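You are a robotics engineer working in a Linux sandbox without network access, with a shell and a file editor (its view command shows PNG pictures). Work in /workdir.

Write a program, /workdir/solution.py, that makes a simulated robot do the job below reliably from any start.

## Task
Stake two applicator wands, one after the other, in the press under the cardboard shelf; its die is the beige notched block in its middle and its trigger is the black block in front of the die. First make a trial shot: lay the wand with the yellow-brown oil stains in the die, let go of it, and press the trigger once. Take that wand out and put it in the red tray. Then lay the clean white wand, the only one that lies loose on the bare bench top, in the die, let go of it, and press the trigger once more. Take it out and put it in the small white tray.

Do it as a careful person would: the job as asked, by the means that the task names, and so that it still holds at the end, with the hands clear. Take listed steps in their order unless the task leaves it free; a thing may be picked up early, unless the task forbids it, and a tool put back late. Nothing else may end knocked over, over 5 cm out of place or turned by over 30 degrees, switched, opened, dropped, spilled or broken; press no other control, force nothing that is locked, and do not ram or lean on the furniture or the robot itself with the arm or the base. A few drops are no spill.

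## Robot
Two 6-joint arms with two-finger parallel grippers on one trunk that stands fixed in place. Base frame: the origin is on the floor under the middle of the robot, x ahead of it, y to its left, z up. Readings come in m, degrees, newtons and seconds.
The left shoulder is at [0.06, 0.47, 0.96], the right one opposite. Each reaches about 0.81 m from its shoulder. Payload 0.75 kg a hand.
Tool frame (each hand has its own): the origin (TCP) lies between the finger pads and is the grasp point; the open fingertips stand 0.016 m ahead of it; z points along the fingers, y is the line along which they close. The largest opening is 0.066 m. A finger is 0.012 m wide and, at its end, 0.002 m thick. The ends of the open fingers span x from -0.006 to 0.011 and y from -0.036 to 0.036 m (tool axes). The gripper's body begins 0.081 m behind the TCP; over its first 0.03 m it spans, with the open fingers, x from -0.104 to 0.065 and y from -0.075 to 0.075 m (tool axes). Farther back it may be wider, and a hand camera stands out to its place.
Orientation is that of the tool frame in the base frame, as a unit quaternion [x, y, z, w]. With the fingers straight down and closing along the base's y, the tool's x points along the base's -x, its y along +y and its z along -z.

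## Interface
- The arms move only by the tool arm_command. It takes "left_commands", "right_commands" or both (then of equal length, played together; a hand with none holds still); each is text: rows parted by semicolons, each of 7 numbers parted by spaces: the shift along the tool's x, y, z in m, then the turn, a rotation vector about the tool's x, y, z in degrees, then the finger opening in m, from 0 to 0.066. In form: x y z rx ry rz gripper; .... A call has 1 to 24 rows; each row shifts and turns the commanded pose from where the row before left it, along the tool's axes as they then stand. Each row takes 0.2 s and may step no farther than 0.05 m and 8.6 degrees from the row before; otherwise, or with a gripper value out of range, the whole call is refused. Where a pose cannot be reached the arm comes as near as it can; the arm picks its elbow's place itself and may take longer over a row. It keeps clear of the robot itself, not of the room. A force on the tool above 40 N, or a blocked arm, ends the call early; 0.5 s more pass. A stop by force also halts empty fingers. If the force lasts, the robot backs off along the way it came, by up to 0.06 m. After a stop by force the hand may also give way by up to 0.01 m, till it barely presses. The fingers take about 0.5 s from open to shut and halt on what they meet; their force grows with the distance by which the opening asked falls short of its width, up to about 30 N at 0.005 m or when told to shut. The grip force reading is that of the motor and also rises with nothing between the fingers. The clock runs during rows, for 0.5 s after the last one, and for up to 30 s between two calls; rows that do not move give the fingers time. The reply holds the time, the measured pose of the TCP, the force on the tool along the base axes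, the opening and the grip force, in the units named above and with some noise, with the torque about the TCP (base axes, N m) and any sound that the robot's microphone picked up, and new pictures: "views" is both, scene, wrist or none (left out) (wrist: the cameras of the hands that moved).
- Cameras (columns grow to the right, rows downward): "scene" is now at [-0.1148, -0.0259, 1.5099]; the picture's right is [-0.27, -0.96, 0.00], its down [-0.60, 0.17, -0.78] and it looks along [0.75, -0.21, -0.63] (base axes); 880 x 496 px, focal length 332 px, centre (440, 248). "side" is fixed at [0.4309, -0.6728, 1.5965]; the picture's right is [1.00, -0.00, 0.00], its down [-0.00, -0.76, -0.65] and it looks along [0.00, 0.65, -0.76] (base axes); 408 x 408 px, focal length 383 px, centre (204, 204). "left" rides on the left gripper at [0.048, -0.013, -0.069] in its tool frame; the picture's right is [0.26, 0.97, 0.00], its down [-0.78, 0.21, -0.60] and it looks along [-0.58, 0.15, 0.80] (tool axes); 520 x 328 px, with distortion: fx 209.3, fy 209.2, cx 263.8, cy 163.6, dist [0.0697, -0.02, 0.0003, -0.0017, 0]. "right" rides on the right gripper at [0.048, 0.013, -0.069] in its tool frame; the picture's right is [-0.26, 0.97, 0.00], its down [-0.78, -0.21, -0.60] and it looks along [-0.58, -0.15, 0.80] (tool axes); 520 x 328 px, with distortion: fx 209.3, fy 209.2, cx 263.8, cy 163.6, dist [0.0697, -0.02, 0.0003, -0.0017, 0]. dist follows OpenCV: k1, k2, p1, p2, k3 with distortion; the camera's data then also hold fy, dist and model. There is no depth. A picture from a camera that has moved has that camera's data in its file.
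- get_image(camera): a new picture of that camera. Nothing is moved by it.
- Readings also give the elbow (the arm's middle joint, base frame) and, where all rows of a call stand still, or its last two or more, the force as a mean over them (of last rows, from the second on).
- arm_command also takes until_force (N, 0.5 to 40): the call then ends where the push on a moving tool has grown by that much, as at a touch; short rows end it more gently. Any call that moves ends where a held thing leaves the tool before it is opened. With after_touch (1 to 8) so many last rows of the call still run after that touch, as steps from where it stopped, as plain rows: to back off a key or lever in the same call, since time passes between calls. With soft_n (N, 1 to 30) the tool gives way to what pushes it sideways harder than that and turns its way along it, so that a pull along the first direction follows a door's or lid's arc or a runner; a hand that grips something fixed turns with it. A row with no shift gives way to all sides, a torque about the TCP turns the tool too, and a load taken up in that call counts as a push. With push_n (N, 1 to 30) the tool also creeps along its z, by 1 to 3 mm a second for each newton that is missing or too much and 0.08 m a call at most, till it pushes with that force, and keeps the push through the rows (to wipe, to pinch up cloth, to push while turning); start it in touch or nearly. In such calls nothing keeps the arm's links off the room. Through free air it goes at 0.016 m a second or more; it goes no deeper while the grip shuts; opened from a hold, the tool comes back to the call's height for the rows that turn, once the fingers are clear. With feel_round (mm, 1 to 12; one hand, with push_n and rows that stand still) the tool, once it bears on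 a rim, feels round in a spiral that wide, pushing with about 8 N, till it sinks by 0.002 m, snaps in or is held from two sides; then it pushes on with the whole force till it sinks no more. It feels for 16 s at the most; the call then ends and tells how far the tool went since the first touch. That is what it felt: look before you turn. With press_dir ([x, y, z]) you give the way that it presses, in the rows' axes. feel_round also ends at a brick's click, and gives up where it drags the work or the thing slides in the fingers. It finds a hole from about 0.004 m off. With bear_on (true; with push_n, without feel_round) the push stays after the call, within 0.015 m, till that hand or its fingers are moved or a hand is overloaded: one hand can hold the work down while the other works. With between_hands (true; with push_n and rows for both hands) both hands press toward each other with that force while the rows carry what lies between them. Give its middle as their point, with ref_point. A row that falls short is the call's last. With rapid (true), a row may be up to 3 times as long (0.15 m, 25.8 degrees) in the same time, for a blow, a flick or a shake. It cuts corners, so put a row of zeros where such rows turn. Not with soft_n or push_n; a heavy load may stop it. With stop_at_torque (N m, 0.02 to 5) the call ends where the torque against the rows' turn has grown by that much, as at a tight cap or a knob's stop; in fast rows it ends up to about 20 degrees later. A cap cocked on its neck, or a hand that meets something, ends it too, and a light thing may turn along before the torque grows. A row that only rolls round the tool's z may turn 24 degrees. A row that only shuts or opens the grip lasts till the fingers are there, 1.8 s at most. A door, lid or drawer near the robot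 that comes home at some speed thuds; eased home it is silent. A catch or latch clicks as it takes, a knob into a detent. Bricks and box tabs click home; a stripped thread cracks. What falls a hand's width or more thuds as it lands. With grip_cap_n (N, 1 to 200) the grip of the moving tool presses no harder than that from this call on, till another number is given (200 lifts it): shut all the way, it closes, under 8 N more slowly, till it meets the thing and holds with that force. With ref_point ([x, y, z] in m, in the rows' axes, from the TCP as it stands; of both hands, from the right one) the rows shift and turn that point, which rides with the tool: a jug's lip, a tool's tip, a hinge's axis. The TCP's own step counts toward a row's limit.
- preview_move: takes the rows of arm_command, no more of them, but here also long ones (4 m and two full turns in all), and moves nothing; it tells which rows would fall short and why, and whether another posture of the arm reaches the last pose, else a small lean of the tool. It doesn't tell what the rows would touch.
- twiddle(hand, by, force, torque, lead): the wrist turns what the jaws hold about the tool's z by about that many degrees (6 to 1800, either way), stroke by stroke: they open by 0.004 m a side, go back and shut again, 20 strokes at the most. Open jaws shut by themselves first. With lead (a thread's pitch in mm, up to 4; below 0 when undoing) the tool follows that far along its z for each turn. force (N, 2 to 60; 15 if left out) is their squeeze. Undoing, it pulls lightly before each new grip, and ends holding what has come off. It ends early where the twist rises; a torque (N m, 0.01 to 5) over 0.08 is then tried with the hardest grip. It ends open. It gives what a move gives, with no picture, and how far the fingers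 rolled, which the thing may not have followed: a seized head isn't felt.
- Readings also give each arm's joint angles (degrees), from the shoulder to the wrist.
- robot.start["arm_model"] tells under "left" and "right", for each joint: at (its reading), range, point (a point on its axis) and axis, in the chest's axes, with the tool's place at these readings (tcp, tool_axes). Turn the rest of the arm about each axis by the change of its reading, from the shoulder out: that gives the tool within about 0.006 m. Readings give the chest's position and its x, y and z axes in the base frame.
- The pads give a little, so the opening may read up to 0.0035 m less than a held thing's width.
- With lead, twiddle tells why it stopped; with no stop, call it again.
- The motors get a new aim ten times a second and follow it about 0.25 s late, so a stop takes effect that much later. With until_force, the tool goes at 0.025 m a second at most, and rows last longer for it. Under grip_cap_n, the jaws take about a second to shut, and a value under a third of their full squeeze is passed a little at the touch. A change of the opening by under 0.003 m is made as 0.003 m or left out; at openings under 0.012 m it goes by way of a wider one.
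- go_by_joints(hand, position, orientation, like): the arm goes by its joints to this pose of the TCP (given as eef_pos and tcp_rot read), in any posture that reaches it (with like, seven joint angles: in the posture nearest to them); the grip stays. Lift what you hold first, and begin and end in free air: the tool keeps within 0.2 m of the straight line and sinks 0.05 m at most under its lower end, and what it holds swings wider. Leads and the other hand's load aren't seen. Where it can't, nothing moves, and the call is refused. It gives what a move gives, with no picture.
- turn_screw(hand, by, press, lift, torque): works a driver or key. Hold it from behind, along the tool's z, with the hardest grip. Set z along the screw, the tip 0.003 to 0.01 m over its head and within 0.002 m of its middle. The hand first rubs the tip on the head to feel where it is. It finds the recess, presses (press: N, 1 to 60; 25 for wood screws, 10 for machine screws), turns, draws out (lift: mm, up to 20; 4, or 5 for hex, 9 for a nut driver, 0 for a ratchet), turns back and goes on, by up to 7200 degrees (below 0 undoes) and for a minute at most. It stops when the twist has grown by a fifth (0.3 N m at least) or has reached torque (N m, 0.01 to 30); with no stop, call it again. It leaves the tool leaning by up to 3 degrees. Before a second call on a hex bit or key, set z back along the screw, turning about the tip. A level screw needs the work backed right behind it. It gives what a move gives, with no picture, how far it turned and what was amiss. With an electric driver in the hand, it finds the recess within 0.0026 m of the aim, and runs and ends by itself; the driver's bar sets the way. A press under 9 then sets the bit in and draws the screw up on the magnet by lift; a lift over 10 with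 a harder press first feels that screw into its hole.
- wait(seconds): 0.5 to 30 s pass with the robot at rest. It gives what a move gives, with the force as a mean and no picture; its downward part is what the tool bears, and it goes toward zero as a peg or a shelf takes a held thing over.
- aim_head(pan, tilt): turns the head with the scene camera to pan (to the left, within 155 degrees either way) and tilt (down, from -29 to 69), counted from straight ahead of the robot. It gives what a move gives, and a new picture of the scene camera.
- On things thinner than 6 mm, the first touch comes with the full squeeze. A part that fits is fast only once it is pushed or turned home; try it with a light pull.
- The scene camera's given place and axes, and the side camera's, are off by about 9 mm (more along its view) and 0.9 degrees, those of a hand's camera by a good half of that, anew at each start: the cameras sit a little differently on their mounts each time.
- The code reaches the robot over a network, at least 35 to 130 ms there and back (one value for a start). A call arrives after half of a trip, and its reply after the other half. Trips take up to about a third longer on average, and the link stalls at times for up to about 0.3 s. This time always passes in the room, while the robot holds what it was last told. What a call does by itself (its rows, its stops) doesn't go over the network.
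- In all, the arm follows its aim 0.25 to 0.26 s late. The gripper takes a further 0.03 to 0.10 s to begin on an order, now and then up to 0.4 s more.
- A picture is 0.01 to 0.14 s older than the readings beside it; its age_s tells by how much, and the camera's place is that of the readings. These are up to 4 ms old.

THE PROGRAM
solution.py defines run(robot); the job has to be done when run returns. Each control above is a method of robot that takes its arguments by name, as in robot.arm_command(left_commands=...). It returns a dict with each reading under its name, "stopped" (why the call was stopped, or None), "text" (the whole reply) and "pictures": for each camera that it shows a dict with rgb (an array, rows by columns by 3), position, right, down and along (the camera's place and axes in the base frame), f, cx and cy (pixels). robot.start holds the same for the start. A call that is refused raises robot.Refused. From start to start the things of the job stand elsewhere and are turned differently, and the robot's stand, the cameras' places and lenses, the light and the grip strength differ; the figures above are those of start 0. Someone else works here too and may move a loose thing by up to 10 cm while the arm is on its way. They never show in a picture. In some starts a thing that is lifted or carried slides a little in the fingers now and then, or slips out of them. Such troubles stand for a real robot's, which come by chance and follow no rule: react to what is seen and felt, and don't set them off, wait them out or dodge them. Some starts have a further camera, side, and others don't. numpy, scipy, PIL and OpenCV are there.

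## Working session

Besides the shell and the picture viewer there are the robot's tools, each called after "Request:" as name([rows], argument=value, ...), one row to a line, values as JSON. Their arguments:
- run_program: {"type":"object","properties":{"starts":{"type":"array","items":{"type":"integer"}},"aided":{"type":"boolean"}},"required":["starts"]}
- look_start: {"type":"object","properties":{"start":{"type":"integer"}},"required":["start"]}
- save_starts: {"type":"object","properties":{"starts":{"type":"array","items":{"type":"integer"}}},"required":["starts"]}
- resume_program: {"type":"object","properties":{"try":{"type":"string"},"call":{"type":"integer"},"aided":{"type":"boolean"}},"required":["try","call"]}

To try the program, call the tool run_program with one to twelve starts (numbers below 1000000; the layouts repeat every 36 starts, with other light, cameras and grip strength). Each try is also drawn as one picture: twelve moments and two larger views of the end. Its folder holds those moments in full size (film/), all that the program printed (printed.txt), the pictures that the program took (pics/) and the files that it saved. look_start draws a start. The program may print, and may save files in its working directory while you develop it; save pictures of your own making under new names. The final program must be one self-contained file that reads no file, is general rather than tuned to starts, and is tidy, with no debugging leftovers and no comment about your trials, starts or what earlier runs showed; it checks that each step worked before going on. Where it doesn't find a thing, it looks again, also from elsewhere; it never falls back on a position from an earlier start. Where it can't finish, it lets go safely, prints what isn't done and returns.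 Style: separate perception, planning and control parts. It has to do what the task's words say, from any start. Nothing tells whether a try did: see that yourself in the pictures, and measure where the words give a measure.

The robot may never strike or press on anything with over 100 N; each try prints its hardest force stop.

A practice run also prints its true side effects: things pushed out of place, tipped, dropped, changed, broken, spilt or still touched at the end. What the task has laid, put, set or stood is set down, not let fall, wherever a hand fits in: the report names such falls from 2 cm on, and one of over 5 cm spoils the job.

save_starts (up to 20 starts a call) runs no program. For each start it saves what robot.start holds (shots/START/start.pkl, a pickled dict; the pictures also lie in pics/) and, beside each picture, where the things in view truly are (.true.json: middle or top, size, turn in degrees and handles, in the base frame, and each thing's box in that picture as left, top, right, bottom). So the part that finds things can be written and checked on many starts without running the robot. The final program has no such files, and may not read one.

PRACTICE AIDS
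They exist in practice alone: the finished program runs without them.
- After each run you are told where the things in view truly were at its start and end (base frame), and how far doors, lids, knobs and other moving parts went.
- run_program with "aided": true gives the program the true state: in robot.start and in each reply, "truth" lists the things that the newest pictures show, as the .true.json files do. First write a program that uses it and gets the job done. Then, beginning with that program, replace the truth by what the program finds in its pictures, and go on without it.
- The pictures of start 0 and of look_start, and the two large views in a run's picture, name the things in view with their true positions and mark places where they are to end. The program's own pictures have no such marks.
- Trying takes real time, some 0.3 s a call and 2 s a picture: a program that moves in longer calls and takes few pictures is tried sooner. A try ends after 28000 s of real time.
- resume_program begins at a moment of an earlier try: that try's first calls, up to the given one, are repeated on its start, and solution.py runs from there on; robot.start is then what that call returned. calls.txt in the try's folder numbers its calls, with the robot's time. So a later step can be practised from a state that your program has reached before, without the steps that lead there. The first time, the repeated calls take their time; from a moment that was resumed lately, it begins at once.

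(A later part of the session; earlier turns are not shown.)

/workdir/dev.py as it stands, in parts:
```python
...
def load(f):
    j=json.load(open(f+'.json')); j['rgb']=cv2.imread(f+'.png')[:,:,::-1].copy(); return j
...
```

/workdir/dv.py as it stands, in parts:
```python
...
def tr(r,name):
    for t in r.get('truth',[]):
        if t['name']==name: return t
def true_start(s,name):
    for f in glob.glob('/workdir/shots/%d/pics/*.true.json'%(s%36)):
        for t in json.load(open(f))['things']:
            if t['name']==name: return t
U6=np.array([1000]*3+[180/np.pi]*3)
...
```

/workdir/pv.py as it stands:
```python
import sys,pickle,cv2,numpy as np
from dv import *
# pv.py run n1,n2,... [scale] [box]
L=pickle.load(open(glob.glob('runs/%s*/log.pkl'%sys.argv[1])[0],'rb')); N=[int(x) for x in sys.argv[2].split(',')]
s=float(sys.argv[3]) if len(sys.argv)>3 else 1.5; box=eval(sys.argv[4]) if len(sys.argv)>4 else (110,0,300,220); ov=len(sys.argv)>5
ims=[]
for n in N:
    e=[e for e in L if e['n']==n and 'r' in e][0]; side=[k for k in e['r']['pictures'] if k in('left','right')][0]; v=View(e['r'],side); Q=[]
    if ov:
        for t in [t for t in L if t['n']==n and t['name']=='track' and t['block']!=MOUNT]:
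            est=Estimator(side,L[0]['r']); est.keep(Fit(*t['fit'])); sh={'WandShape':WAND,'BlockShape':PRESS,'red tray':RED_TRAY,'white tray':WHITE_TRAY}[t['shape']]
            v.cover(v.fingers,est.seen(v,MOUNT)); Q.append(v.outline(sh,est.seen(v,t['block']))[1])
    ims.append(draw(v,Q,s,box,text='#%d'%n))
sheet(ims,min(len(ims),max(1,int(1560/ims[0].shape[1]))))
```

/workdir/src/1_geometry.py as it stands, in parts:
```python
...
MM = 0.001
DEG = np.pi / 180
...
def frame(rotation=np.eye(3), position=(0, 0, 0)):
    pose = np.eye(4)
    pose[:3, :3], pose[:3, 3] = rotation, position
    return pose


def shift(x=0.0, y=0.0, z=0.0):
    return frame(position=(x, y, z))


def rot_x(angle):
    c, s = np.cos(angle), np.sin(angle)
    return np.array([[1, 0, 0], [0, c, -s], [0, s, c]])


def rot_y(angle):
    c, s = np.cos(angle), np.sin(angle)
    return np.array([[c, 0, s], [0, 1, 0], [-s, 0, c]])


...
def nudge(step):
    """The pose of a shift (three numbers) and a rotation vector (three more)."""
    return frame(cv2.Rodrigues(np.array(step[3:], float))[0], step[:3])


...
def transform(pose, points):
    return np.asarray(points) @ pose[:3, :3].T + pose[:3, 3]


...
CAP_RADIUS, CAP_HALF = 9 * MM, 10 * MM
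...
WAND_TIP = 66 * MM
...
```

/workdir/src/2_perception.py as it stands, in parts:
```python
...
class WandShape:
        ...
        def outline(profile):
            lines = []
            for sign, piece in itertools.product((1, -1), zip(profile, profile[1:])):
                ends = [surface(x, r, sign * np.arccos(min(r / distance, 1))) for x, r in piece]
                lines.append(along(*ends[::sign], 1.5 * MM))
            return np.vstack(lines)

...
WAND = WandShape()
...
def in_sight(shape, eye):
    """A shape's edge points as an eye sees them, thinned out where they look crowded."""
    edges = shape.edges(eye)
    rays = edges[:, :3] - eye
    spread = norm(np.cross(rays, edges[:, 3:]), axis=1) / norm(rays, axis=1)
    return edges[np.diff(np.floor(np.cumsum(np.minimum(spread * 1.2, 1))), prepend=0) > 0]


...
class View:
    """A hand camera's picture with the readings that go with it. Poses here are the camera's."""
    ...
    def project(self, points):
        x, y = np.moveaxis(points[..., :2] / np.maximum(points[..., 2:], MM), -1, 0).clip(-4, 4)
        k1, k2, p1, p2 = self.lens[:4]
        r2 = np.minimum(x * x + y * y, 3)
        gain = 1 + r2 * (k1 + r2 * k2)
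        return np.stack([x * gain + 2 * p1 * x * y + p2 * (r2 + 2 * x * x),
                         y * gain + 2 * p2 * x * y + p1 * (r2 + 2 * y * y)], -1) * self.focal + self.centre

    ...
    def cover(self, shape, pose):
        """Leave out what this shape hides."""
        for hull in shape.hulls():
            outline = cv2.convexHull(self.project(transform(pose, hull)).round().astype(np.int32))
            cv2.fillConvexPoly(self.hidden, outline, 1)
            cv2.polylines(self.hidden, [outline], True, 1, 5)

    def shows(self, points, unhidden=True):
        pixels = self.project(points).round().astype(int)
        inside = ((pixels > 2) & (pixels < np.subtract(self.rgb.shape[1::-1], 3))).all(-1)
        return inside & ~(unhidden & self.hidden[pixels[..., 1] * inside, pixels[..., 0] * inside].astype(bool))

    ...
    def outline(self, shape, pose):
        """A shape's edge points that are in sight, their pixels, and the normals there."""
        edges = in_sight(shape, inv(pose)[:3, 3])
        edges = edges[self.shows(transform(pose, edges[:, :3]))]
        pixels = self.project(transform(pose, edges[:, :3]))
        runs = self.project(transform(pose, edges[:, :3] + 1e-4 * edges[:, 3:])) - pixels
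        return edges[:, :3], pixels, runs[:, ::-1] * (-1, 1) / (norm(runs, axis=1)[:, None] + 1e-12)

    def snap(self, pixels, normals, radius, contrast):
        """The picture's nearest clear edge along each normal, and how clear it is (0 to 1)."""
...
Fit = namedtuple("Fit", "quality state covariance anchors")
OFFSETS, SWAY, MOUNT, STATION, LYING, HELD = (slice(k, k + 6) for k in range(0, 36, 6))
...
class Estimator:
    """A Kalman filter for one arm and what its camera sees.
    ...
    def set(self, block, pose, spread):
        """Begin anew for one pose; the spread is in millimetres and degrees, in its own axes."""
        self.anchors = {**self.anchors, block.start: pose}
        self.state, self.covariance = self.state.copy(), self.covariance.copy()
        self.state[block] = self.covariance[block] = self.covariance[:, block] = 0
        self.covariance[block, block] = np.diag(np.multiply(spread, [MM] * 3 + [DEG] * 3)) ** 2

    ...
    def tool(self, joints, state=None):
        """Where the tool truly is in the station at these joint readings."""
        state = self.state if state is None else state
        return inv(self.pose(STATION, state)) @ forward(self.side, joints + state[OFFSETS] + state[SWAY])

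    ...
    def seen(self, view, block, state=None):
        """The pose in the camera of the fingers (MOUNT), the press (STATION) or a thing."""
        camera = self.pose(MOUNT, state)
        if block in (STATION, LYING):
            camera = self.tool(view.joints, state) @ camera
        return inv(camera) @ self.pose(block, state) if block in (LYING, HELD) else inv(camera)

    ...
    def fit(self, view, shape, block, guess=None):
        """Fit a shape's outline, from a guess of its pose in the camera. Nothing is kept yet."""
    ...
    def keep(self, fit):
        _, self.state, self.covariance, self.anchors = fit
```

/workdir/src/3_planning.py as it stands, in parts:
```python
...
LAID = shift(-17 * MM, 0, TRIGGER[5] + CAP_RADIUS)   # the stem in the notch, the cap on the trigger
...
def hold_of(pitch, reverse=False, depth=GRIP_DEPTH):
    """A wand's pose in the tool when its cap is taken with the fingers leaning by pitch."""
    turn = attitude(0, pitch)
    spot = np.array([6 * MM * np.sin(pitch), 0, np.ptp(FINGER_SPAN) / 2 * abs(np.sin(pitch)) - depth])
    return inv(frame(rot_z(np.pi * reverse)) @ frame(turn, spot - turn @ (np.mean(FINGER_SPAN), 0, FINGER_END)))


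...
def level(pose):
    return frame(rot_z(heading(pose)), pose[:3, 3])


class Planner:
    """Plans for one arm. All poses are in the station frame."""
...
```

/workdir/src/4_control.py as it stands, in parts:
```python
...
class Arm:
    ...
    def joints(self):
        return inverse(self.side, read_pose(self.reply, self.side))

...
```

```bash
cd /workdir; cat > t9.py <<'E'
from dv import *
L=pickle.load(open(glob.glob('runs/%s*/log.pkl'%sys.argv[1])[0],'rb'))
for t in L:
    if t['name']=='track' and t['n'] in eval(sys.argv[2]):
        f=Fit(*t['fit']); sd=np.sqrt(np.diag(f.covariance))
        print(t['n'],t['shape'][:5],t['block'].start,'mount',f.state[MOUNT]*U6,'sd',(sd[MOUNT]*U6)[[2,4]],'off',(f.state[OFFSETS]+f.state[SWAY])/DEG,'st',(f.state[STATION]*U6)[:3])
E
python3 t9.py 011 "range(0,100)" | cut -c1-200 | awk 'NR%1==0' | tail -52
```

```text
6 Finge 12 mount [ 3.82 -0.47  2.24  0.01  0.33  0.44] sd [0.17 0.26] off [0. 0. 0. 0. 0. 0.] st [0. 0. 0.]
8 Finge 12 mount [ 3.68 -0.47  2.24  0.01  0.41  0.45] sd [0.13 0.21] off [ 0.03  0.09  0.2   0.45  1.3  -1.5 ] st [-32.05 -41.9   -0.75]
8 Block 18 mount [ 3.68 -0.46  2.24  0.02  0.41  0.45] sd [0.13 0.21] off [ 0.08  0.04  0.19  0.38  1.36 -1.44] st [-32.3  -41.94  -0.64]
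10 Finge 12 mount [ 3.63 -0.49  2.25 -0.    0.44  0.47] sd [0.11 0.18] off [ 0.08  0.05  0.19  0.36  1.32 -1.4 ] st [-32.2  -41.83  -0.59]
10 Block 18 mount [ 3.63 -0.47  2.25  0.01  0.44  0.46] sd [0.11 0.18] off [ 0.1   0.05 -0.02  0.51  1.55 -1.57] st [-31.79 -42.02   0.64]
12 Finge 12 mount [ 3.56 -0.47  2.23  0.01  0.48  0.47] sd [0.09 0.16] off [ 0.07  0.05 -0.01  0.49  1.49 -1.57] st [-31.72 -41.89   0.71]
12 red t 24 mount [ 3.55 -0.47  2.23  0.01  0.48  0.47] sd [0.09 0.16] off [-0.04  0.08 -0.32  0.55  1.39 -1.81] st [-30.58 -41.53   0.3 ]
14 Finge 12 mount [ 3.56 -0.47  2.23  0.01  0.48  0.47] sd [0.08 0.14] off [-0.05  0.13 -0.28  0.56  1.4  -1.81] st [-30.6  -41.55   0.28]
14 WandS 24 mount [ 3.58 -0.47  2.24  0.01  0.47  0.46] sd [0.08 0.14] off [-0.06  0.11 -0.53  0.53  1.27 -1.85] st [-29.8  -41.35  -0.87]
16 Finge 12 mount [ 3.57 -0.45  2.23  0.02  0.48  0.47] sd [0.07 0.13] off [-0.09  0.26 -0.42  0.56  1.27 -1.86] st [-29.85 -41.32  -0.88]
16 WandS 24 mount [ 3.56 -0.45  2.23  0.02  0.49  0.47] sd [0.07 0.13] off [-0.03  0.46 -0.5   0.56  1.28 -1.81] st [-29.93 -40.93  -0.72]
18 WandS 24 mount [ 3.56 -0.46  2.23  0.02  0.49  0.47] sd [0.07 0.13] off [ 0.03  0.61 -0.51  0.5   1.36 -1.73] st [-30.15 -40.66  -0.75]
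20 WandS 24 mount [ 3.56 -0.45  2.23  0.02  0.48  0.47] sd [0.07 0.13] off [ 0.05  0.57 -0.46  0.45  1.37 -1.65] st [-30.39 -40.7   -0.91]
22 WandS 24 mount [ 3.56 -0.45  2.23  0.02  0.48  0.47] sd [0.07 0.13] off [ 0.06  0.55 -0.43  0.43  1.37 -1.61] st [-30.5  -40.73  -0.98]
25 WandS 30 mount [ 3.55 -0.45  2.22  0.02  0.49  0.47] sd [0.07 0.13] off [ 0.06  0.52 -0.43  0.44  1.37 -1.6 ] st [-30.5  -40.71  -0.97]
33 WandS 30 mount [ 3.54 -0.45  2.22  0.02  0.49  0.47] sd [0.07 0.13] off [ 0.05  0.43 -0.45  0.45  1.38 -1.59] st [-30.5  -40.7   -0.97]
38 Finge 12 mount [ 3.53 -0.44  2.22  0.02  0.5   0.47] sd [0.07 0.12] off [ 0.05  0.42 -0.45  0.46  1.37 -1.59] st [-30.52 -40.68  -0.97]
38 WandS 24 mount [ 3.54 -0.44  2.22  0.02  0.5   0.47] sd [0.07 0.12] off [-0.11  0.37 -0.55  0.46  1.39 -1.69] st [-30.   -40.41  -1.55]
41 WandS 24 mount [ 3.54 -0.44  2.22  0.03  0.5   0.47] sd [0.07 0.12] off [-0.06  0.22 -0.5   0.44  1.37 -1.56] st [-30.31 -40.51  -1.86]
43 WandS 24 mount [ 3.54 -0.43  2.22  0.03  0.5   0.47] sd [0.07 0.12] off [-0.03  0.1  -0.45  0.4   1.35 -1.45] st [-30.66 -40.62  -2.14]
48 WandS 24 mount [ 3.54 -0.43  2.22  0.03  0.5   0.47] sd [0.07 0.12] off [-0.03  0.04 -0.4   0.35  1.33 -1.4 ] st [-30.86 -40.66  -2.41]
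51 WandS 30 mount [ 3.56 -0.44  2.23  0.03  0.49  0.47] sd [0.07 0.12] off [-0.    0.21 -0.37  0.36  1.3  -1.41] st [-30.85 -40.68  -2.42]
53 WandS 30 mount [ 3.56 -0.45  2.23  0.02  0.48  0.47] sd [0.07 0.12] off [ 0.02  0.37 -0.34  0.35  1.27 -1.41] st [-30.82 -40.69  -2.4 ]
53 Block 18 mount [ 3.56 -0.45  2.23  0.02  0.48  0.47] sd [0.07 0.12] off [ 0.07  0.72 -0.45  0.25  1.12 -1.4 ] st [-30.06 -39.87  -3.15]
56 WandS 30 mount [ 3.57 -0.45  2.23  0.02  0.48  0.47] sd [0.07 0.12] off [ 0.07  0.72 -0.46  0.24  1.13 -1.4 ] st [-30.04 -39.88  -3.14]
56 Block 18 mount [ 3.56 -0.45  2.23  0.02  0.48  0.47] sd [0.07 0.12] off [ 0.09  0.71 -0.47  0.19  1.13 -1.34] st [-30.1  -39.89  -3.17]
60 WandS 30 mount [ 3.57 -0.45  2.23  0.02  0.48  0.47] sd [0.07 0.12] off [ 0.08  0.71 -0.47  0.19  1.13 -1.34] st [-30.1  -39.9   -3.17]
60 Block 18 mount [ 3.57 -0.45  2.23  0.02  0.48  0.47] sd [0.07 0.12] off [ 0.13  0.7  -0.44  0.08  1.18 -1.29] st [-30.36 -39.93  -3.17]
63 WandS 30 mount [ 3.57 -0.45  2.23  0.02  0.48  0.47] sd [0.07 0.12] off [ 0.13  0.69 -0.44  0.09  1.18 -1.29] st [-30.37 -39.94  -3.18]
63 Block 18 mount [ 3.57 -0.45  2.23  0.02  0.48  0.47] sd [0.07 0.12] off [ 0.15  0.72 -0.48  0.08  1.21 -1.22] st [-30.34 -39.91  -3.16]
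67 Finge 12 mount [ 3.55 -0.45  2.23  0.02  0.49  0.48] sd [0.06 0.11] off [ 0.14  0.7  -0.48  0.09  1.21 -1.22] st [-30.31 -39.87  -3.13]
67 Block 18 mount [ 3.54 -0.46  2.23  0.02  0.49  0.48] sd [0.06 0.11] off [ 0.17  0.74 -0.41 -0.03  1.18 -1.1 ] st [-30.4  -39.81  -3.21]
67 WandS 24 mount [ 3.54 -0.46  2.23  0.02  0.49  0.48] sd [0.06 0.11] off [ 0.17  0.74 -0.41 -0.03  1.18 -1.09] st [-30.41 -39.81  -3.22]
69 Finge 12 mount [ 3.53 -0.47  2.23  0.01  0.5   0.48] sd [0.06 0.11] off [ 0.15  0.71 -0.43  0.01  1.18 -1.11] st [-30.37 -39.79  -3.19]
69 Block 18 mount [ 3.53 -0.46  2.23  0.01  0.5   0.48] sd [0.06 0.11] off [ 0.14  0.75 -0.43  0.01  1.15 -1.15] st [-29.94 -39.98  -2.95]
73 Block 18 mount [ 3.53 -0.46  2.23  0.01  0.5   0.48] sd [0.06 0.11] off [ 0.08  0.75 -0.57  0.1   1.19 -1.16] st [-29.81 -39.94  -2.6 ]
89 Finge 12 mount [ 3.52 -0.46  2.24  0.01  0.51  0.48] sd [0.06 0.1 ] off [ 0.07  0.71 -0.56  0.14  1.19 -1.22] st [-29.81 -39.91  -2.6 ]
89 Block 18 mount [ 3.52 -0.46  2.24  0.02  0.51  0.48] sd [0.06 0.1 ] off [ 0.12  0.71 -0.53  0.09  1.23 -1.24] st [-29.86 -39.68  -2.56]
89 WandS 24 mount [ 3.52 -0.46  2.24  0.02  0.51  0.48] sd [0.06 0.1 ] off [ 0.13  0.71 -0.52  0.08  1.23 -1.22] st [-29.88 -39.67  -2.57]
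91 Block 18 mount [ 3.52 -0.46  2.24  0.02  0.51  0.48] sd [0.06 0.1 ] off [ 0.06  0.69 -0.55  0.15  1.23 -1.24] st [-29.87 -39.76  -2.4 ]
91 WandS 24 mount [ 3.52 -0.46  2.24  0.02  0.51  0.48] sd [0.06 0.1 ] off [ 0.06  0.68 -0.55  0.15  1.24 -1.23] st [-29.9  -39.77  -2.35]
94 Block 18 mount [ 3.52 -0.46  2.24  0.02  0.51  0.48] sd [0.06 0.1 ] off [ 0.05  0.62 -0.55  0.17  1.26 -1.29] st [-29.93 -39.96  -2.04]
94 WandS 24 mount [ 3.52 -0.46  2.24  0.02  0.51  0.48] sd [0.06 0.1 ] off [ 0.06  0.61 -0.57  0.18  1.29 -1.3 ] st [-29.95 -39.94  -1.89]
96 Block 18 mount [ 3.51 -0.46  2.24  0.02  0.51  0.48] sd [0.06 0.1 ] off [ 0.07  0.57 -0.56  0.16  1.34 -1.34] st [-30.05 -40.09  -1.58]
96 WandS 24 mount [ 3.51 -0.46  2.24  0.02  0.51  0.48] sd [0.06 0.1 ] off [ 0.08  0.57 -0.57  0.16  1.35 -1.34] st [-30.09 -40.04  -1.51]
99 WandS 30 mount [ 3.51 -0.46  2.24  0.01  0.51  0.48] sd [0.06 0.1 ] off [ 0.07  0.55 -0.56  0.17  1.34 -1.35] st [-30.08 -40.04  -1.51]
```

```bash
cd /workdir; cat > t10.py <<'E'
from dv import *
import dv
L=pickle.load(open(glob.glob('runs/011*/log.pkl')[0],'rb')); R={e['n']:e['r'] for e in L if 'r' in e}
org=np.array(true_start(1,'middle press die')['top'])-[0,0,.037]
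rows=[]
for t in L:
    if t['name']!='track' or t['shape']!='WandShape' or not t['ok']: continue
    side=t['side']; est=Estimator(side,L[0]['r']); est.keep(Fit(*t['fit'])); v=View(R[t['n']],side); v.cover(v.fingers,est.seen(v,MOUNT))
    b=t['block']; tw=tr(R[t['n']],'oil-stained wand' if side=='right' else 'applicator wand')
    est.set(b,est.pose(b),(5,3,5,.1,8,4))
    for k in range(2):
        f=est.fit(v,WAND,b); est.anchors={**est.anchors,b.start:est.pose(b,f.state)}
    f=est.fit(v,WAND,b); est.keep(f)
    W=est.pose(b) if b==LYING else est.tool(v.joints)@est.pose(b)
    pose=est.seen(v,b); P,px,nr=v.outline(WAND,pose); q,cl=v.snap(px,nr,2.5,4); d=((q-px)*nr).sum(1)*pose[2,3]/209*1000
    E=in_sight(WAND,inv(pose)[:3,3]); E=E[v.shows(transform(pose,E[:,:3]))]; lw=np.abs(E[:,3])>.5; x=P[:,0]*1000
    parts=dict(cap=lw&(x<10.1),rear=~lw&(x<0),front=~lw&(x>0)&(x<20),s1=lw&(x>10.1)&(x<27),s2=lw&(x>=27)&(x<44),s3=lw&(x>=44)&(x<54),s4=lw&(x>=54)&(x<60),s5=lw&(x>=60),end=~lw&(x>60))
    r=[np.median(d[m&(cl>.5)]) if (m&(cl>.5)).sum()>1 else np.nan for m in parts.values()]; rows.append(r)
    print(t['n'],b.start,'q%.2f'%f.quality,'dip %.1f true %d'%(-np.arcsin(W[2,0])/DEG,tw['tilt']-90),'err',((transform(W,[.017,0,0])-np.array(tw['centre'])+org)*1000).round(1),'sd',(np.sqrt(np.diag(f.covariance))[b]*U6)[[0,2,4]].round(1),np.array(r).round(1))
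print(list(parts)); print(np.nanmedian(rows,0))
E
python3 t10.py
```

```text
14 24 q0.76 dip -0.5 true 0 err [ 6.   1.9 -5.1] sd [2.5 2.7 2.8] [-0.3  0.3 -0.1 -0.4 -0.5 -0.5  0.   0.3  0. ]
16 24 q0.61 dip 0.7 true 0 err [ 1.6 -1.3  0.5] sd [2.4 1.6 1.3] [ 0.  -0.1  0.  -0.3  0.   0.   nan  nan  nan]
18 24 q0.67 dip 2.3 true 0 err [ 1.  -1.9  1.6] sd [2.3 1.4 1.2] [-0.1  0.1  0.1 -0.5  0.1 -0.1  nan  nan  nan]
20 24 q0.61 dip 1.8 true 0 err [ 1.6 -1.1 -2.5] sd [2.3 1.3 1.1] [ 0.   0.1  0.1 -0.3  0.3  0.   nan  nan  nan]
22 24 q0.57 dip 2.5 true 0 err [ 1.6 -1.6 -1.1] sd [2.3 1.2 1.1] [ 0.  -0.1  0.  -0.5  0.2 -0.3  nan  nan  nan]
25 30 q0.82 dip 3.3 true 0 err [ 2.1 -1.3  1.1] sd [0.2 0.7 1. ] [ nan  0.   0.1  0.   0.  -0.1  nan  nan  nan]
33 30 q0.73 dip 3.2 true 0 err [ 3.2 -0.1  1.1] sd [0.2 0.8 1. ] [ nan -0.1  0.1  0.1  0.2 -0.2  nan  nan  nan]
38 24 q0.68 dip -8.2 true 6 err [ 3.9  1.  -5.2] sd [2.5 2.3 2.6] [-0.2  0.   0.8 -0.4 -0.4 -0.3 -0.1 -0.1 -0.2]
41 24 q0.65 dip -1.9 true 6 err [ 4.   1.1 -3.8] sd [2.5 1.8 1.3] [ 0.   0.   0.1 -0.3 -0.4 -0.1  0.3  0.2  0. ]
43 24 q0.57 dip -3.1 true 6 err [ 4.3  1.2 -1. ] sd [2.5 1.4 1.6] [ 0.   0.   0.  -0.4 -0.2 -0.1  0.1  nan  nan]
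48 24 q0.59 dip -1.6 true 6 err [ 4.3  1.7 -1.3] sd [2.5 1.3 1.9] [ 0.   0.   0.1 -0.3 -0.1 -0.1  0.3  nan  nan]
51 30 q0.91 dip 6.9 true 7 err [ 3.9 -0.5  5.9] sd [0.3 0.8 1.8] [ nan  0.1  0.   0.  -0.1  0.   nan  nan  nan]
53 30 q0.56 dip -2.8 true 7 err [1.1 0.2 0.1] sd [0.3 1.1 1.9] [ nan -0.1 -0.1  0.1  0.1 -0.1  nan  nan  nan]
56 30 q0.76 dip 5.7 true 7 err [ 1.5 -0.4  1.1] sd [0.3 0.9 1.9] [ 0.   0.   0.   0.   0.1 -0.2  nan  nan  nan]
60 30 q0.70 dip 7.4 true 8 err [ 1.7 -0.   0.4] sd [0.3 0.9 1.8] [-0.1  0.   0.   0.   0.  -0.2  0.1  nan  nan]
63 30 q0.73 dip 8.1 true 5 err [ 0.8 -0.4  0.6] sd [0.1 0.6 0.7] [ nan  0.   0.   0.  -0.1 -0.1  0.2  nan  nan]
67 24 q0.57 dip 1.6 true 0 err [ 1.9 -0.3 -0.5] sd [0.3 1.8 1.2] [-0.3  1.   0.   0.  -0.3  0.4 -0.2  0.   0. ]
89 24 q0.57 dip 3.4 true 0 err [0.6 0.2 2.5] sd [0.3 1.5 1. ] [-0.3  0.2  0.  -0.3 -1.  -0.7 -0.3 -0.1  0. ]
91 24 q0.64 dip 2.0 true 0 err [0.9 0.3 1. ] sd [0.2 1.1 0.8] [ 0.   0.5  0.  -0.1 -0.8 -0.7 -0.1  0.1  0. ]
94 24 q0.75 dip -5.4 true 0 err [ 1.6 -0.6  4.1] sd [0.3 0.7 2.3] [-0.1  0.1  0.1 -0.1  0.1  0.1  nan  nan  nan]
96 24 q0.71 dip -5.8 true 0 err [ 1.6 -0.6  3.9] sd [0.3 0.7 2.3] [-0.1  0.1  0.   0.1  0.   0.1  nan  nan  nan]
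99 30 q0.77 dip 2.3 true 1 err [ 1.8 -0.   2.1] sd [0.3 0.9 2.1] [-0.1  0.   0.  -0.1  0.1 -0.1  nan  nan  nan]
104 30 q0.85 dip 2.6 true 0 err [ 3.8 -1.1  0.9] sd [0.3 0.9 2. ] [-0.1  0.1  0.1 -0.1 -0.1  0.   0.3  nan  nan]
121 24 q0.89 dip 0.8 true 0 err [ 1.1 -1.8 -5.5] sd [2.7 2.6 2.2] [-0.3  1.6  0.  -0.3 -0.3 -0.3  0.   0.3  0. ]
123 24 q0.87 dip -1.6 true 0 err [-0.7 -1.7 -3.4] sd [2.4 2.  1.3] [ 0.   1.5  0.2 -0.3 -0.3 -0.3  0.   0.3 -0.2]
125 24 q0.76 dip 2.2 true 0 err [-0.4 -0.7  2.1] sd [2.4 1.6 0.9] [-0.1  0.3  0.1 -0.4 -0.3 -0.3 -0.1  0.3  0. ]
128 24 q0.59 dip 2.8 true 0 err [-0.9 -0.2  1.8] sd [2.3 1.3 0.7] [ 0.   0.   0.  -0.7 -0.4 -0.3 -0.   0.3  0. ]
133 24 q0.48 dip 2.5 true 0 err [-1.3 -0.2  0.9] sd [2.3 1.3 0.8] [ 0.   0.   0.  -0.7 -0.3 -0.3 -0.1  0.3  0. ]
136 30 q0.88 dip -1.5 true 0 err [-0.8 -0.7  3.1] sd [0.1 0.7 0.7] [-0.1  0.1  0.   0.   0.  -0.2 -0.1 -0.1 -0.1]
141 30 q0.82 dip -16.2 true -20 err [-0.7 -1.   2.9] sd [0.1 0.7 0.7] [-0.3  0.   0.  -0.1  0.   0.   0.4  0.1  0. ]
147 24 q0.79 dip -11.0 true 0 err [ 0.3 -1.6 -9.3] sd [2.4 2.7 2.8] [-0.2  0.2  nan -0.2  0.  -0.2  0.2  0.3  0. ]
149 24 q0.79 dip -0.8 true 0 err [-1.1 -0.8  1.5] sd [2.3 1.6 1.7] [-0.1  0.5  0.1 -0.1 -0.1 -0.3  0.   0.1  nan]
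151 24 q0.75 dip 4.1 true 0 err [-1.7 -1.   0.6] sd [2.3 1.3 0.9] [ 0.   0.2  0.  -0.4 -0.1 -0.2  0.3  nan  nan]
156 24 q0.71 dip 4.6 true 0 err [-1.7 -1.   0.1] sd [2.3 1.3 0.9] [ 0.   0.3  0.1 -0.3 -0.2 -0.2  0.1  nan  nan]
159 30 q0.67 dip 6.3 true 0 err [-0.9 -0.8  0.3] sd [0.2 0.9 1. ] [ nan  0.1  0.1  0.  -0.1 -0.2  0.6  nan  nan]
161 30 q0.89 dip 4.9 true 2 err [0.9 0.3 2.2] sd [0.1 0.7 0.8] [ nan  0.1  0.1 -0.2 -0.1 -0.1  nan  nan  nan]
163 30 q0.87 dip 4.2 true 2 err [ 1.  -0.4  1.6] sd [0.1 0.7 0.9] [ nan  0.   0.  -0.1 -0.1 -0.1  0.3  nan  nan]
168 30 q0.92 dip 4.6 true 2 err [ 1.1 -0.1  2.7] sd [0.1 0.7 0.8] [ nan  0.   0.1 -0.2 -0.1 -0.1  0.3  nan  nan]
173 30 q0.70 dip 4.8 true 1 err [0.9 0.6 2.3] sd [0.1 0.7 0.8] [ nan  0.1  0.  -0.1 -0.3 -0.6  0.   nan  nan]
177 24 q0.72 dip 3.6 true 0 err [1.  0.4 2.1] sd [0.2 0.9 0.7] [-0.2  0.2  0.2 -0.3 -0.4 -0.8  0.   0.3  0. ]
['cap', 'rear', 'front', 's1', 's2', 's3', 's4', 's5', 'end']
[-0.05  0.08  0.   -0.21 -0.11 -0.18  0.    0.23  0.  ]
```

```bash
cd /workdir; python3 pv.py 011 123,147,38,177 4 "(200,10,130,180)"; cp tmp/m1.png tmp/m2.png; python3 pv.py 011 123,147,38,177 4 "(200,10,130,180)" ov; python3 -c "
import cv2,numpy as np
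a=cv2.imread('/workdir/tmp/m2.png');b=cv2.imread('/workdir/tmp/m1.png');print(a.shape)
f=lambda a:np.hstack([a[:720,i*520+60:i*520+450] for i in range(3)]+[a[720:,60:450]])
cv2.imwrite('/workdir/tmp/m1.png',np.vstack([f(a),f(b)]))"
```

```text
(1440, 1560, 3)
```

View /workdir/tmp/m1.png

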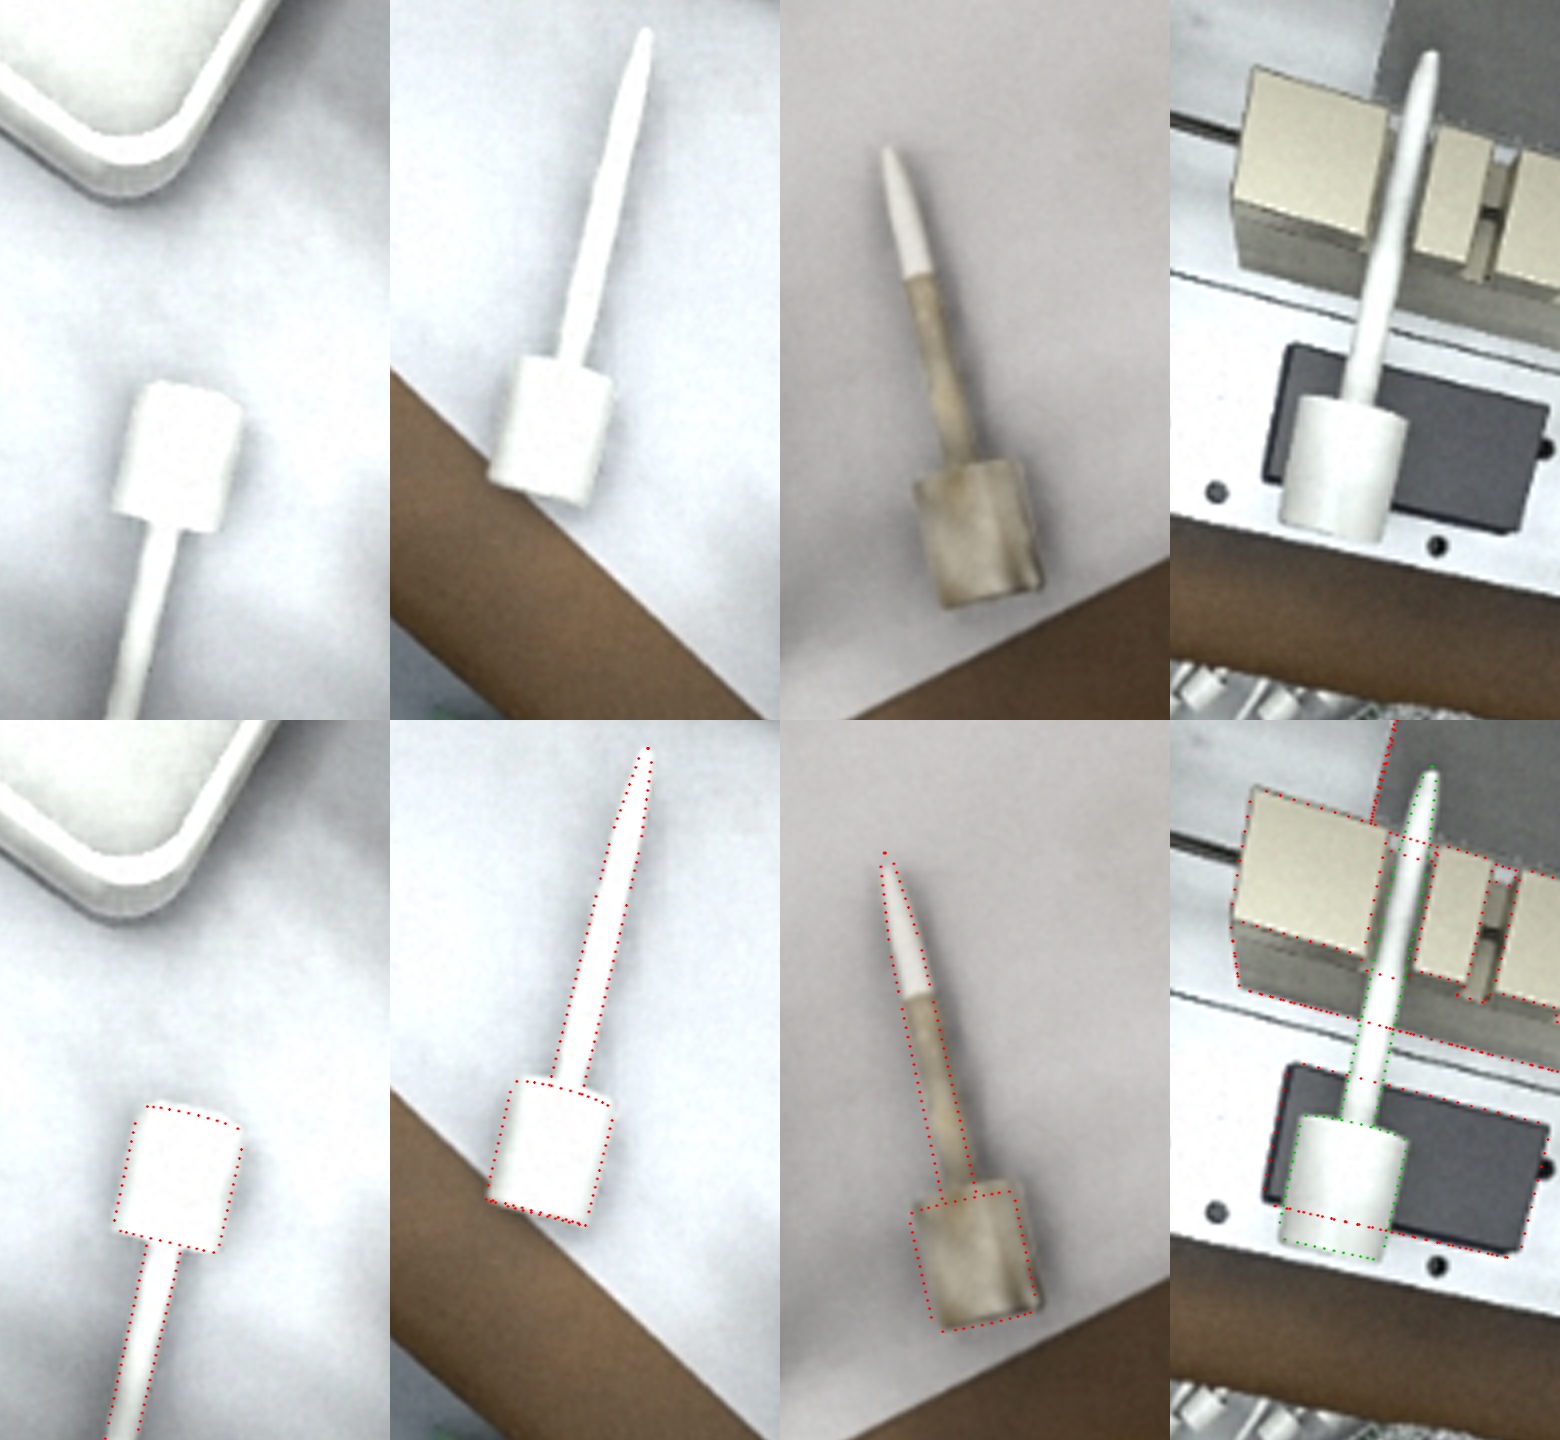

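```bash
cd /workdir; cat > t11.py <<'E'
from dv import *
from scipy.optimize import least_squares
L=pickle.load(open(glob.glob('runs/011*/log.pkl')[0],'rb')); R={e['n']:e['r'] for e in L if 'r' in e}
org=np.array(true_start(1,'middle press die')['top'])-[0,0,.037]
D=[]
for t in L:
    if t['name']!='track' or t['shape']!='WandShape' or not t['ok']: continue
    side=t['side']; est=Estimator(side,L[0]['r']); est.keep(Fit(*t['fit'])); v=View(R[t['n']],side); v.cover(v.fingers,est.seen(v,MOUNT))
    b=t['block']; tw=tr(R[t['n']],'oil-stained wand' if side=='right' else 'applicator wand'); T=est.tool(v.joints)
    W=est.pose(b) if b==LYING else T@est.pose(b); W=level(W)@frame(rot_y((tw['tilt']-90)*DEG)); cam=T@est.pose(MOUNT)
    D.append(dict(n=t['n'],v=v,W=W,cam=cam,true=np.array(tw['centre'])-org,die=abs(W[1,3])<.02,b=b))
def setshape(p):
    global CAP_HALF,CAP_RADIUS,STEM_PROFILE,WAND_TIP
    CAP_HALF=p[0]*MM; CAP_RADIUS=p[1]*MM; WAND_TIP=(p[7]-p[0])*MM
    STEM_PROFILE=MM*np.array([[p[0],p[2]],[54-p[0],p[3]],[62-p[0],p[4]],[70-p[0],p[5]],[p[7]-p[0]-.7,p[6]]])
p=np.array([10.6,9,2.6,2.5,2.4,2.0,1.1,76]); setshape(p)
def res(d,W,rad=2):
    v=d['v']; pose=inv(d['cam'])@W; P,px,nr=v.outline(WAND,pose); q,cl=v.snap(px,nr,rad,4); r=((q-px)*nr).sum(1)
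    E=in_sight(WAND,inv(pose)[:3,3]); E=E[v.shows(transform(pose,E[:,:3]))]
    return P,px,nr,r,cl,E,pose
def fitpose(d,free):
    W=d['W']
    for rad in (4,3,2,2,1.5):
        P,px,nr,r,cl,E,pose=res(d,W,rad); J=np.array([((d['v'].project(transform(pose@nudge(np.eye(6)[k]*1e-6),P))-px)*nr).sum(1)/1e-6 for k in free]).T
        s=np.zeros(len(free))
        for _ in range(4): w=cl/(1+((r-J@s)/.5)**2); s=np.linalg.solve(J.T*w@J+np.eye(len(free))*1e2,J.T@(w*r))
        st=np.zeros(6); st[free]=s; W=W@nudge(st)
    return W
for it in range(5):
    rows=[];Q=[];errs=[]
    for d in D:
        if d['die']: d['W'][2,3]+=d['true'][2]-transform(d['W'],[.027-CAP_HALF,0,0])[2]
        d['W']=W=fitpose(d,[0,1,5] if d['die'] else [0,1,2,5]); P,px,nr,r,cl,E,pose=res(d,W); dd=r*norm(transform(pose,P),axis=1)/209*1000; lw=np.abs(E[:,3])>.5; x=P[:,0]*1000+p[0]; c=2*p[0]
        parts=dict(cap=lw&(x<c+.01),rear=~lw&(x<1),front=~lw&(x>1)&(x<30),s1=lw&(x>c+.01)&(x<36),s2=lw&(x>=40)&(x<54),s3=lw&(x>=58)&(x<65),s4=lw&(x>=67)&(x<72),s5=lw&(x>=72),end=~lw&(x>60))
        rows.append([np.median(dd[m&(cl>.5)]) if (m&(cl>.5)).sum()>1 else np.nan for m in parts.values()]); Q.append(np.mean(cl*(abs(r)<.8))); errs.append((transform(W,[.027-CAP_HALF,0,0])-d['true'])*1000)
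    die=np.array([d['die'] for d in D]); rows=np.array(rows); m=np.nanmean(np.clip(rows,-.6,.6),0); md=np.nanmean(np.clip(rows[die],-.6,.6),0)
    print(p,'q%.3f'%np.mean(Q),'res',m,'die',md,'err die',np.mean(np.array(errs)[die],0),'bench z',np.mean(np.array(errs)[~die],0)[2])
    p=p+np.array([(m[1]+m[2])*.7,md[0]*.7,m[3],m[4],m[5],m[6],m[7],0]); setshape(p)
for d,r,q,e in zip(D,rows,Q,errs):
    W=fitpose(d,[0,1,2,4,5]); print(d['n'],'q%.2f'%q,e.round(1),'free dip err %.1f'%((-np.arcsin(W[2,0])+np.arcsin(d['W'][2,0]))/DEG),'dz %.1f'%((W[2,3]-d['W'][2,3])*1000),r.round(1))
E
python3 t11.py 2>&1 | grep -v Warn
```

```text
  die=np.array([d['die'] for d in D]); rows=np.array(rows); m=np.nanmean(np.clip(rows,-.6,.6),0); md=np.nanmean(np.clip(rows[die],-.6,.6),0)
[10.6  9.   2.6  2.5  2.4  2.   1.1 76. ] q0.685 res [-0.05  0.27  0.09 -0.13 -0.14 -0.16  0.11  0.18 -0.02] die [ 0.01  0.38  0.12 -0.08 -0.1  -0.09  0.14  0.06  0.2 ] err die [0.89 0.09 0.03] bench z -0.7180327860992282
[10.85  9.01  2.47  2.36  2.24  2.11  1.28 76.  ] q0.685 res [-0.05  0.25  0.1  -0.13 -0.15 -0.16  0.1   0.15 -0.05] die [ 0.    0.38  0.13 -0.09 -0.11 -0.11  0.12  0.04  0.2 ] err die [ 0.63  0.1  -0.  ] bench z -0.7601809274813383
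[11.1   9.01  2.34  2.21  2.08  2.21  1.43 76.  ] q0.687 res [-0.04   nan  0.11 -0.12 -0.13 -0.16  0.07  0.15 -0.02] die [ 0.     nan  0.13 -0.08 -0.09 -0.11  0.12  0.06  0.2 ] err die [ 0.38  0.1  -0.  ] bench z -0.9800373198463375
Traceback (most recent call last):
  File "/workdir/t11.py", line 33, in <module>
    d['W']=W=fitpose(d,[0,1,5] if d['die'] else [0,1,2,5]); P,px,nr,r,cl,E,pose=res(d,W); dd=r*norm(transform(pose,P),axis=1)/209*1000; lw=np.abs(E[:,3])>.5; x=P[:,0]*1000+p[0]; c=2*p[0]
             ~~~~~~~^^^^^^^^^^^^^^^^^^^^^^^^^^^^^^^^^^^^^^
  File "/workdir/t11.py", line 24, in fitpose
    P,px,nr,r,cl,E,pose=res(d,W,rad); J=np.array([((d['v'].project(transform(pose@nudge(np.eye(6)[k]*1e-6),P))-px)*nr).sum(1)/1e-6 for k in free]).T
                        ~~~^^^^^^^^^
  File "/workdir/t11.py", line 18, in res
    v=d['v']; pose=inv(d['cam'])@W; P,px,nr=v.outline(WAND,pose); q,cl=v.snap(px,nr,rad,4); r=((q-px)*nr).sum(1)
                                            ~~~~~~~~~^^^^^^^^^^^
  File "<string>", line 356, in outline
  File "<string>", line 258, in in_sight
  File "<string>", line 188, in edges
  File "<string>", line 185, in outline
  File "<string>", line 136, in along
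ValueError: cannot convert float NaN to integer
```

```bash
cd /workdir; sed -i 's/^def setshape(p):/import dv\ndef setshape(p):\n    _setshape(p); dv.__dict__.update(CAP_HALF=CAP_HALF,CAP_RADIUS=CAP_RADIUS,STEM_PROFILE=STEM_PROFILE,WAND_TIP=WAND_TIP)\ndef _setshape(p):/; s/lw&(x<1)/lw\&(x<1)/' t11.py; python3 t11.py 2>&1 | grep -v Warn | cut -c1-190
```

```text
[10.6  9.   2.6  2.5  2.4  2.   1.1 76. ] q0.703 res [-0.08 -0.09 -0.01 -0.05 -0.06 -0.08 -0.02  0.05 -0.13] die [-0.09 -0.17 -0.13  0.02 -0.11 -0.09 -0.14 -0.19  0.06] err die [0.74 0.28 0.
[10.53  8.94  2.55  2.44  2.32  1.98  1.15 76.  ] q0.713 res [-0.06 -0.11 -0.02 -0.04 -0.06 -0.03 -0.04 -0.04 -0.01] die [-0.07 -0.22 -0.11  0.01 -0.16 -0.04 -0.02 -0.24  0.24] err die [0.83
[10.43  8.89  2.52  2.39  2.29  1.94  1.11 76.  ] q0.729 res [-0.08 -0.04  0.03 -0.04 -0.02 -0.03 -0.05 -0.01  0.12] die [ 0.02 -0.1  -0.03  0.03 -0.17 -0.08 -0.15 -0.18  0.37] err die [ 0.9
[10.42  8.91  2.47  2.36  2.25  1.88  1.1  76.  ] q0.735 res [-0.1  -0.03  0.01 -0.04 -0.04 -0.04 -0.04  0.01  0.13] die [-0.03 -0.09 -0.05  0.01 -0.18 -0.05 -0.07 -0.13  0.41] err die [ 0.9
[10.41  8.89  2.44  2.32  2.22  1.84  1.12 76.  ] q0.726 res [-0.07 -0.04  0.02 -0.02 -0.04 -0.01 -0.01 -0.01  0.11] die [ 0.02 -0.08 -0.01 -0.   -0.14 -0.04 -0.04 -0.13  0.41] err die [ 1. 
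14 q0.77 [ 5.9  2.4 -5.4] free dip err -4.3 dz -0.4 [-0.3 -0.3 -0.5 -0.8 -0.3 -0.3 -0.1  0.  -0.8]
16 q0.55 [ 1.3 -0.7  2.5] free dip err 0.6 dz -0.0 [ 0.  -0.4  0.1  0.3 -0.3  1.1  nan  nan  nan]
18 q0.54 [ 1.2 -1.4  1.4] free dip err 2.5 dz -1.0 [ 0.1 -0.1  0.  -0.4  0.5 -0.2  nan  nan  nan]
20 q0.58 [ 2.2  0.1 -4.4] free dip err 1.7 dz 0.3 [ 0.2  0.   0.1 -0.3 -0.1 -0.8  nan  nan  nan]
22 q0.56 [ 2.1 -0.  -4.1] free dip err 1.1 dz 0.1 [ 0.   0.2  0.2  0.   0.  -0.1  nan  nan  nan]
25 q0.59 [ 1.7 -0.4  0.1] free dip err 2.7 dz -0.6 [0.2 0.  0.3 0.  0.  0.1 nan nan nan]
33 q0.63 [ 2.  -0.5 -0.6] free dip err 1.0 dz 0.3 [-0.3  0.   0.1 -0.1  0.2  0.   nan  nan  nan]
38 q0.72 [3.3 0.3 2.4] free dip err -0.7 dz -1.1 [-0.7  0.2  0.5  0.1 -0.1  0.1 -0.1 -0.2  nan]
41 q0.72 [3.7 0.3 3.5] free dip err 0.1 dz 0.2 [-0.6  0.1  0.2 -0.1  0.1  0.1  0.  -0.2  0. ]
43 q0.58 [ 3.5  2.  -2.7] free dip err -8.8 dz 0.2 [ 0.   0.   nan  0.   0.  -0.3  0.1  0.5  nan]
48 q0.64 [ 3.7  2.1 -1.5] free dip err -10.5 dz -0.8 [-0.1  0.   nan  0.   0.  -0.1  0.4  nan  nan]
51 q0.65 [ 3.5 -0.4  3.2] free dip err -10.9 dz 0.6 [ nan  0.   0.   0.1 -0.2  0.4  nan  nan  nan]
53 q0.72 [1.6 0.7 0. ] free dip err -7.7 dz -1.0 [ 0.2  0.   0.   0.   0.  -0.1  0.1  nan  nan]
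56 q0.74 [ 1.   0.7 -0. ] free dip err -5.0 dz -3.2 [-0.1 -0.2 -0.1 -0.2 -0.1  0.3  nan  nan  nan]
60 q0.73 [ 1.4  0.9 -0. ] free dip err -7.2 dz -3.2 [-0.1 -0.1 -0.2 -0.1 -0.1  0.3  nan  nan  nan]
63 q0.67 [0.7 0.2 0. ] free dip err -7.0 dz -2.4 [ 0.5 -0.4  0.   0.   0.1  0.2  nan  nan  nan]
67 q0.62 [ 1.2 -0.2  0. ] free dip err 0.6 dz -0.1 [-0.2  0.   0.1  0.3 -0.5 -0.6 -0.2 -0.3  0.5]
89 q0.68 [0.6 1.  0. ] free dip err -0.1 dz -1.1 [ 0.   0.   0.  -0.5 -0.6 -0.4 -0.3 -0.3  0.4]
91 q0.72 [0.5 0.7 0. ] free dip err 0.3 dz 0.0 [ 0.1  0.   0.   0.1 -0.5 -0.4 -0.1 -0.1  0.2]
94 q0.61 [0.6 0.5 0. ] free dip err 3.8 dz 0.0 [ 0.  -0.2  0.   0.2 -0.6 -0.4  0.1  nan  nan]
96 q0.62 [0.6 0.7 0. ] free dip err 6.5 dz 0.1 [ 0.  -0.1  0.   0.1 -0.4  0.   nan  nan  nan]
99 q0.71 [ 1.6  0.9 -0. ] free dip err -2.4 dz -1.1 [-0.4 -0.1 -0.1 -0.1  0.   0.4  nan  nan  nan]
104 q0.84 [ 3.3 -1.2  2.1] free dip err -8.0 dz 0.9 [-0.2 -0.3  0.   0.2  0.1  0.2  nan  nan  nan]
121 q0.98 [ 0.9 -1.4 -2. ] free dip err 0.7 dz -0.1 [-0.3  0.3  0.   0.3  0.  -0.1 -0.1  0.1  0. ]
123 q0.94 [ 0.3 -1.   1.2] free dip err -1.4 dz -1.6 [-0.3  0.2  0.2  0.   0.   0.  -0.2  0.   0. ]
125 q0.87 [-0.  -0.7  0.9] free dip err 0.2 dz 0.1 [ 0.1  0.   0.  -0.1  0.  -0.1 -0.2  0.1  0. ]
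128 q0.76 [-0.5 -0.4 -0.1] free dip err 0.6 dz 0.6 [ 0.2  0.   0.  -0.4  0.1 -0.1  0.   0.   0. ]
133 q0.64 [-0.9 -0.4 -1. ] free dip err -0.3 dz -0.2 [-0.1  0.  -0.1 -0.1  0.  -0.1 -0.2  0.1 -0.1]
136 q0.80 [-0.1  0.   0.3] free dip err -0.9 dz -1.0 [-0.5 -0.1 -0.1 -0.1  0.   0.3  0.1  0.1  0. ]
141 q0.62 [-0.3 -0.9  1.2] free dip err 1.1 dz 0.1 [ 0.2  0.   0.   0.2  0.2  0.3  0.3 -0.1  0.8]
147 q0.85 [-0.9 -1.4  0.3] free dip err 0.0 dz 0.2 [-0.6  0.2  0.2  0.1  0.2  0.1  0.   0.   0. ]
149 q0.83 [-1.9 -1.2  2.2] free dip err -3.4 dz -0.4 [ 0.  -0.3 -0.1  0.3  0.2  0.   0.   0.   nan]
151 q0.84 [-1.9 -1.1  1.5] free dip err -2.3 dz -0.3 [ 0.1 -0.1 -0.1  0.1  0.1  0.   nan  nan  nan]
156 q0.85 [-1.7 -1.   0.4] free dip err 1.4 dz 0.5 [ 0.1 -0.1 -0.1  0.   0.  -0.1  nan  nan  nan]
159 q0.89 [-0.5 -1.2  0.9] free dip err 1.5 dz 0.4 [ nan  0.1  0.1 -0.2 -0.1  0.1  nan  nan  nan]
161 q0.74 [ 0.9 -0.   0. ] free dip err -12.0 dz 0.8 [nan 0.  0.  0.2 0.3 0.3 nan nan nan]
163 q0.83 [ 0.9 -0.6 -0. ] free dip err -10.5 dz 0.6 [ nan -0.1 -0.1  0.   0.4  0.3  nan  nan  nan]
168 q0.77 [ 1.2 -0.6 -0. ] free dip err -8.4 dz 0.6 [nan 0.  0.  0.  0.3 0.4 nan nan nan]
173 q0.77 [ 1.1  0.2 -0. ] free dip err 1.7 dz 0.4 [ nan  0.   0.   0.1 -0.1 -0.3  nan  nan  nan]
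177 q0.88 [1.  0.3 0. ] free dip err 1.7 dz 1.3 [ 0.2  0.   0.2 -0.2 -0.4 -0.5  0.   0.1  0.8]
```

```bash
cd /workdir; cat > t12.py <<'E'
from dv import *
st=pickle.load(open('shots/0/start.pkl','rb'))
for org in [(485,-43),(535,-43),(535,7),(485,57),(485,7),(535,-93)]:
  for side in ('right','left'):
    est=Estimator(side,st); est.set(STATION,shift(org[0]*MM,org[1]*MM,.75),(1,)*6); P=Planner(est); o=P.outward
    m='%s %-5s'%(org,side)
    for pitch in (30,35,40):
        m+=' | p%d'%pitch
        for lim in (24,30,36,42):
            for roll in range(0,50,2):
                T=LAID@frame(rot_x(-o*roll*DEG))@inv(hold_of(pitch*DEG)); q=est.joints(T)/DEG
                if q[2]>=lim: break
            m+=' %2d'%roll
        m+=' (sh%.0f bend%.0f)'%(q[1],q[4])
    print(m)
E
python3 t12.py; grep -h "stops so far\|!! force\|!! .*orce" runs/00[5-9]*/printed.txt runs/01[01]*/printed.txt | sort | uniq -c | head
```

```text
(485, -43) right | p30  0  0  0  0 (sh58 bend48) | p35  0  0  0  0 (sh57 bend46) | p40  0  0  0  0 (sh57 bend44)
(485, -43) left  | p30  2  4  8 12 (sh67 bend46) | p35  0  2  6 10 (sh67 bend47) | p40  0  0  2  6 (sh69 bend51)
(535, -43) right | p30  0  0  0  0 (sh64 bend51) | p35  0  0  0  0 (sh63 bend48) | p40  0  0  0  0 (sh62 bend45)
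(535, -43) left  | p30 12 16 18 24 (sh68 bend33) | p35 10 12 16 20 (sh69 bend36) | p40  6 10 14 18 (sh70 bend37)
(535, 7) right | p30  0  4  8 12 (sh67 bend44) | p35  0  0  4  8 (sh68 bend46) | p40  0  0  0  4 (sh69 bend49)
(535, 7) left  | p30  0  0  2  6 (sh67 bend50) | p35  0  0  0  4 (sh67 bend49) | p40  0  0  0  0 (sh69 bend51)
(485, 57) right | p30  6  8 12 16 (sh67 bend43) | p35  4  6 10 14 (sh68 bend44) | p40  0  4  8 12 (sh69 bend45)
(485, 57) left  | p30  0  0  0  0 (sh56 bend46) | p35  0  0  0  0 (sh55 bend44) | p40  0  0  0  0 (sh55 bend43)
(485, 7) right | p30  0  0  0  0 (sh67 bend57) | p35  0  0  0  0 (sh66 bend54) | p40  0  0  0  0 (sh65 bend52)
(485, 7) left  | p30  0  0  0  0 (sh64 bend54) | p35  0  0  0  0 (sh63 bend51) | p40  0  0  0  0 (sh63 bend50)
(535, -93) right | p30  0  0  0  0 (sh56 bend43) | p35  0  0  0  0 (sh56 bend40) | p40  0  0  0  0 (sh55 bend38)
(535, -93) left  | p30 28 32 36 42 (sh72 bend16) | p35 26 30 34 40 (sh72 bend17) | p40 24 28 32 38 (sh73 bend20)
```

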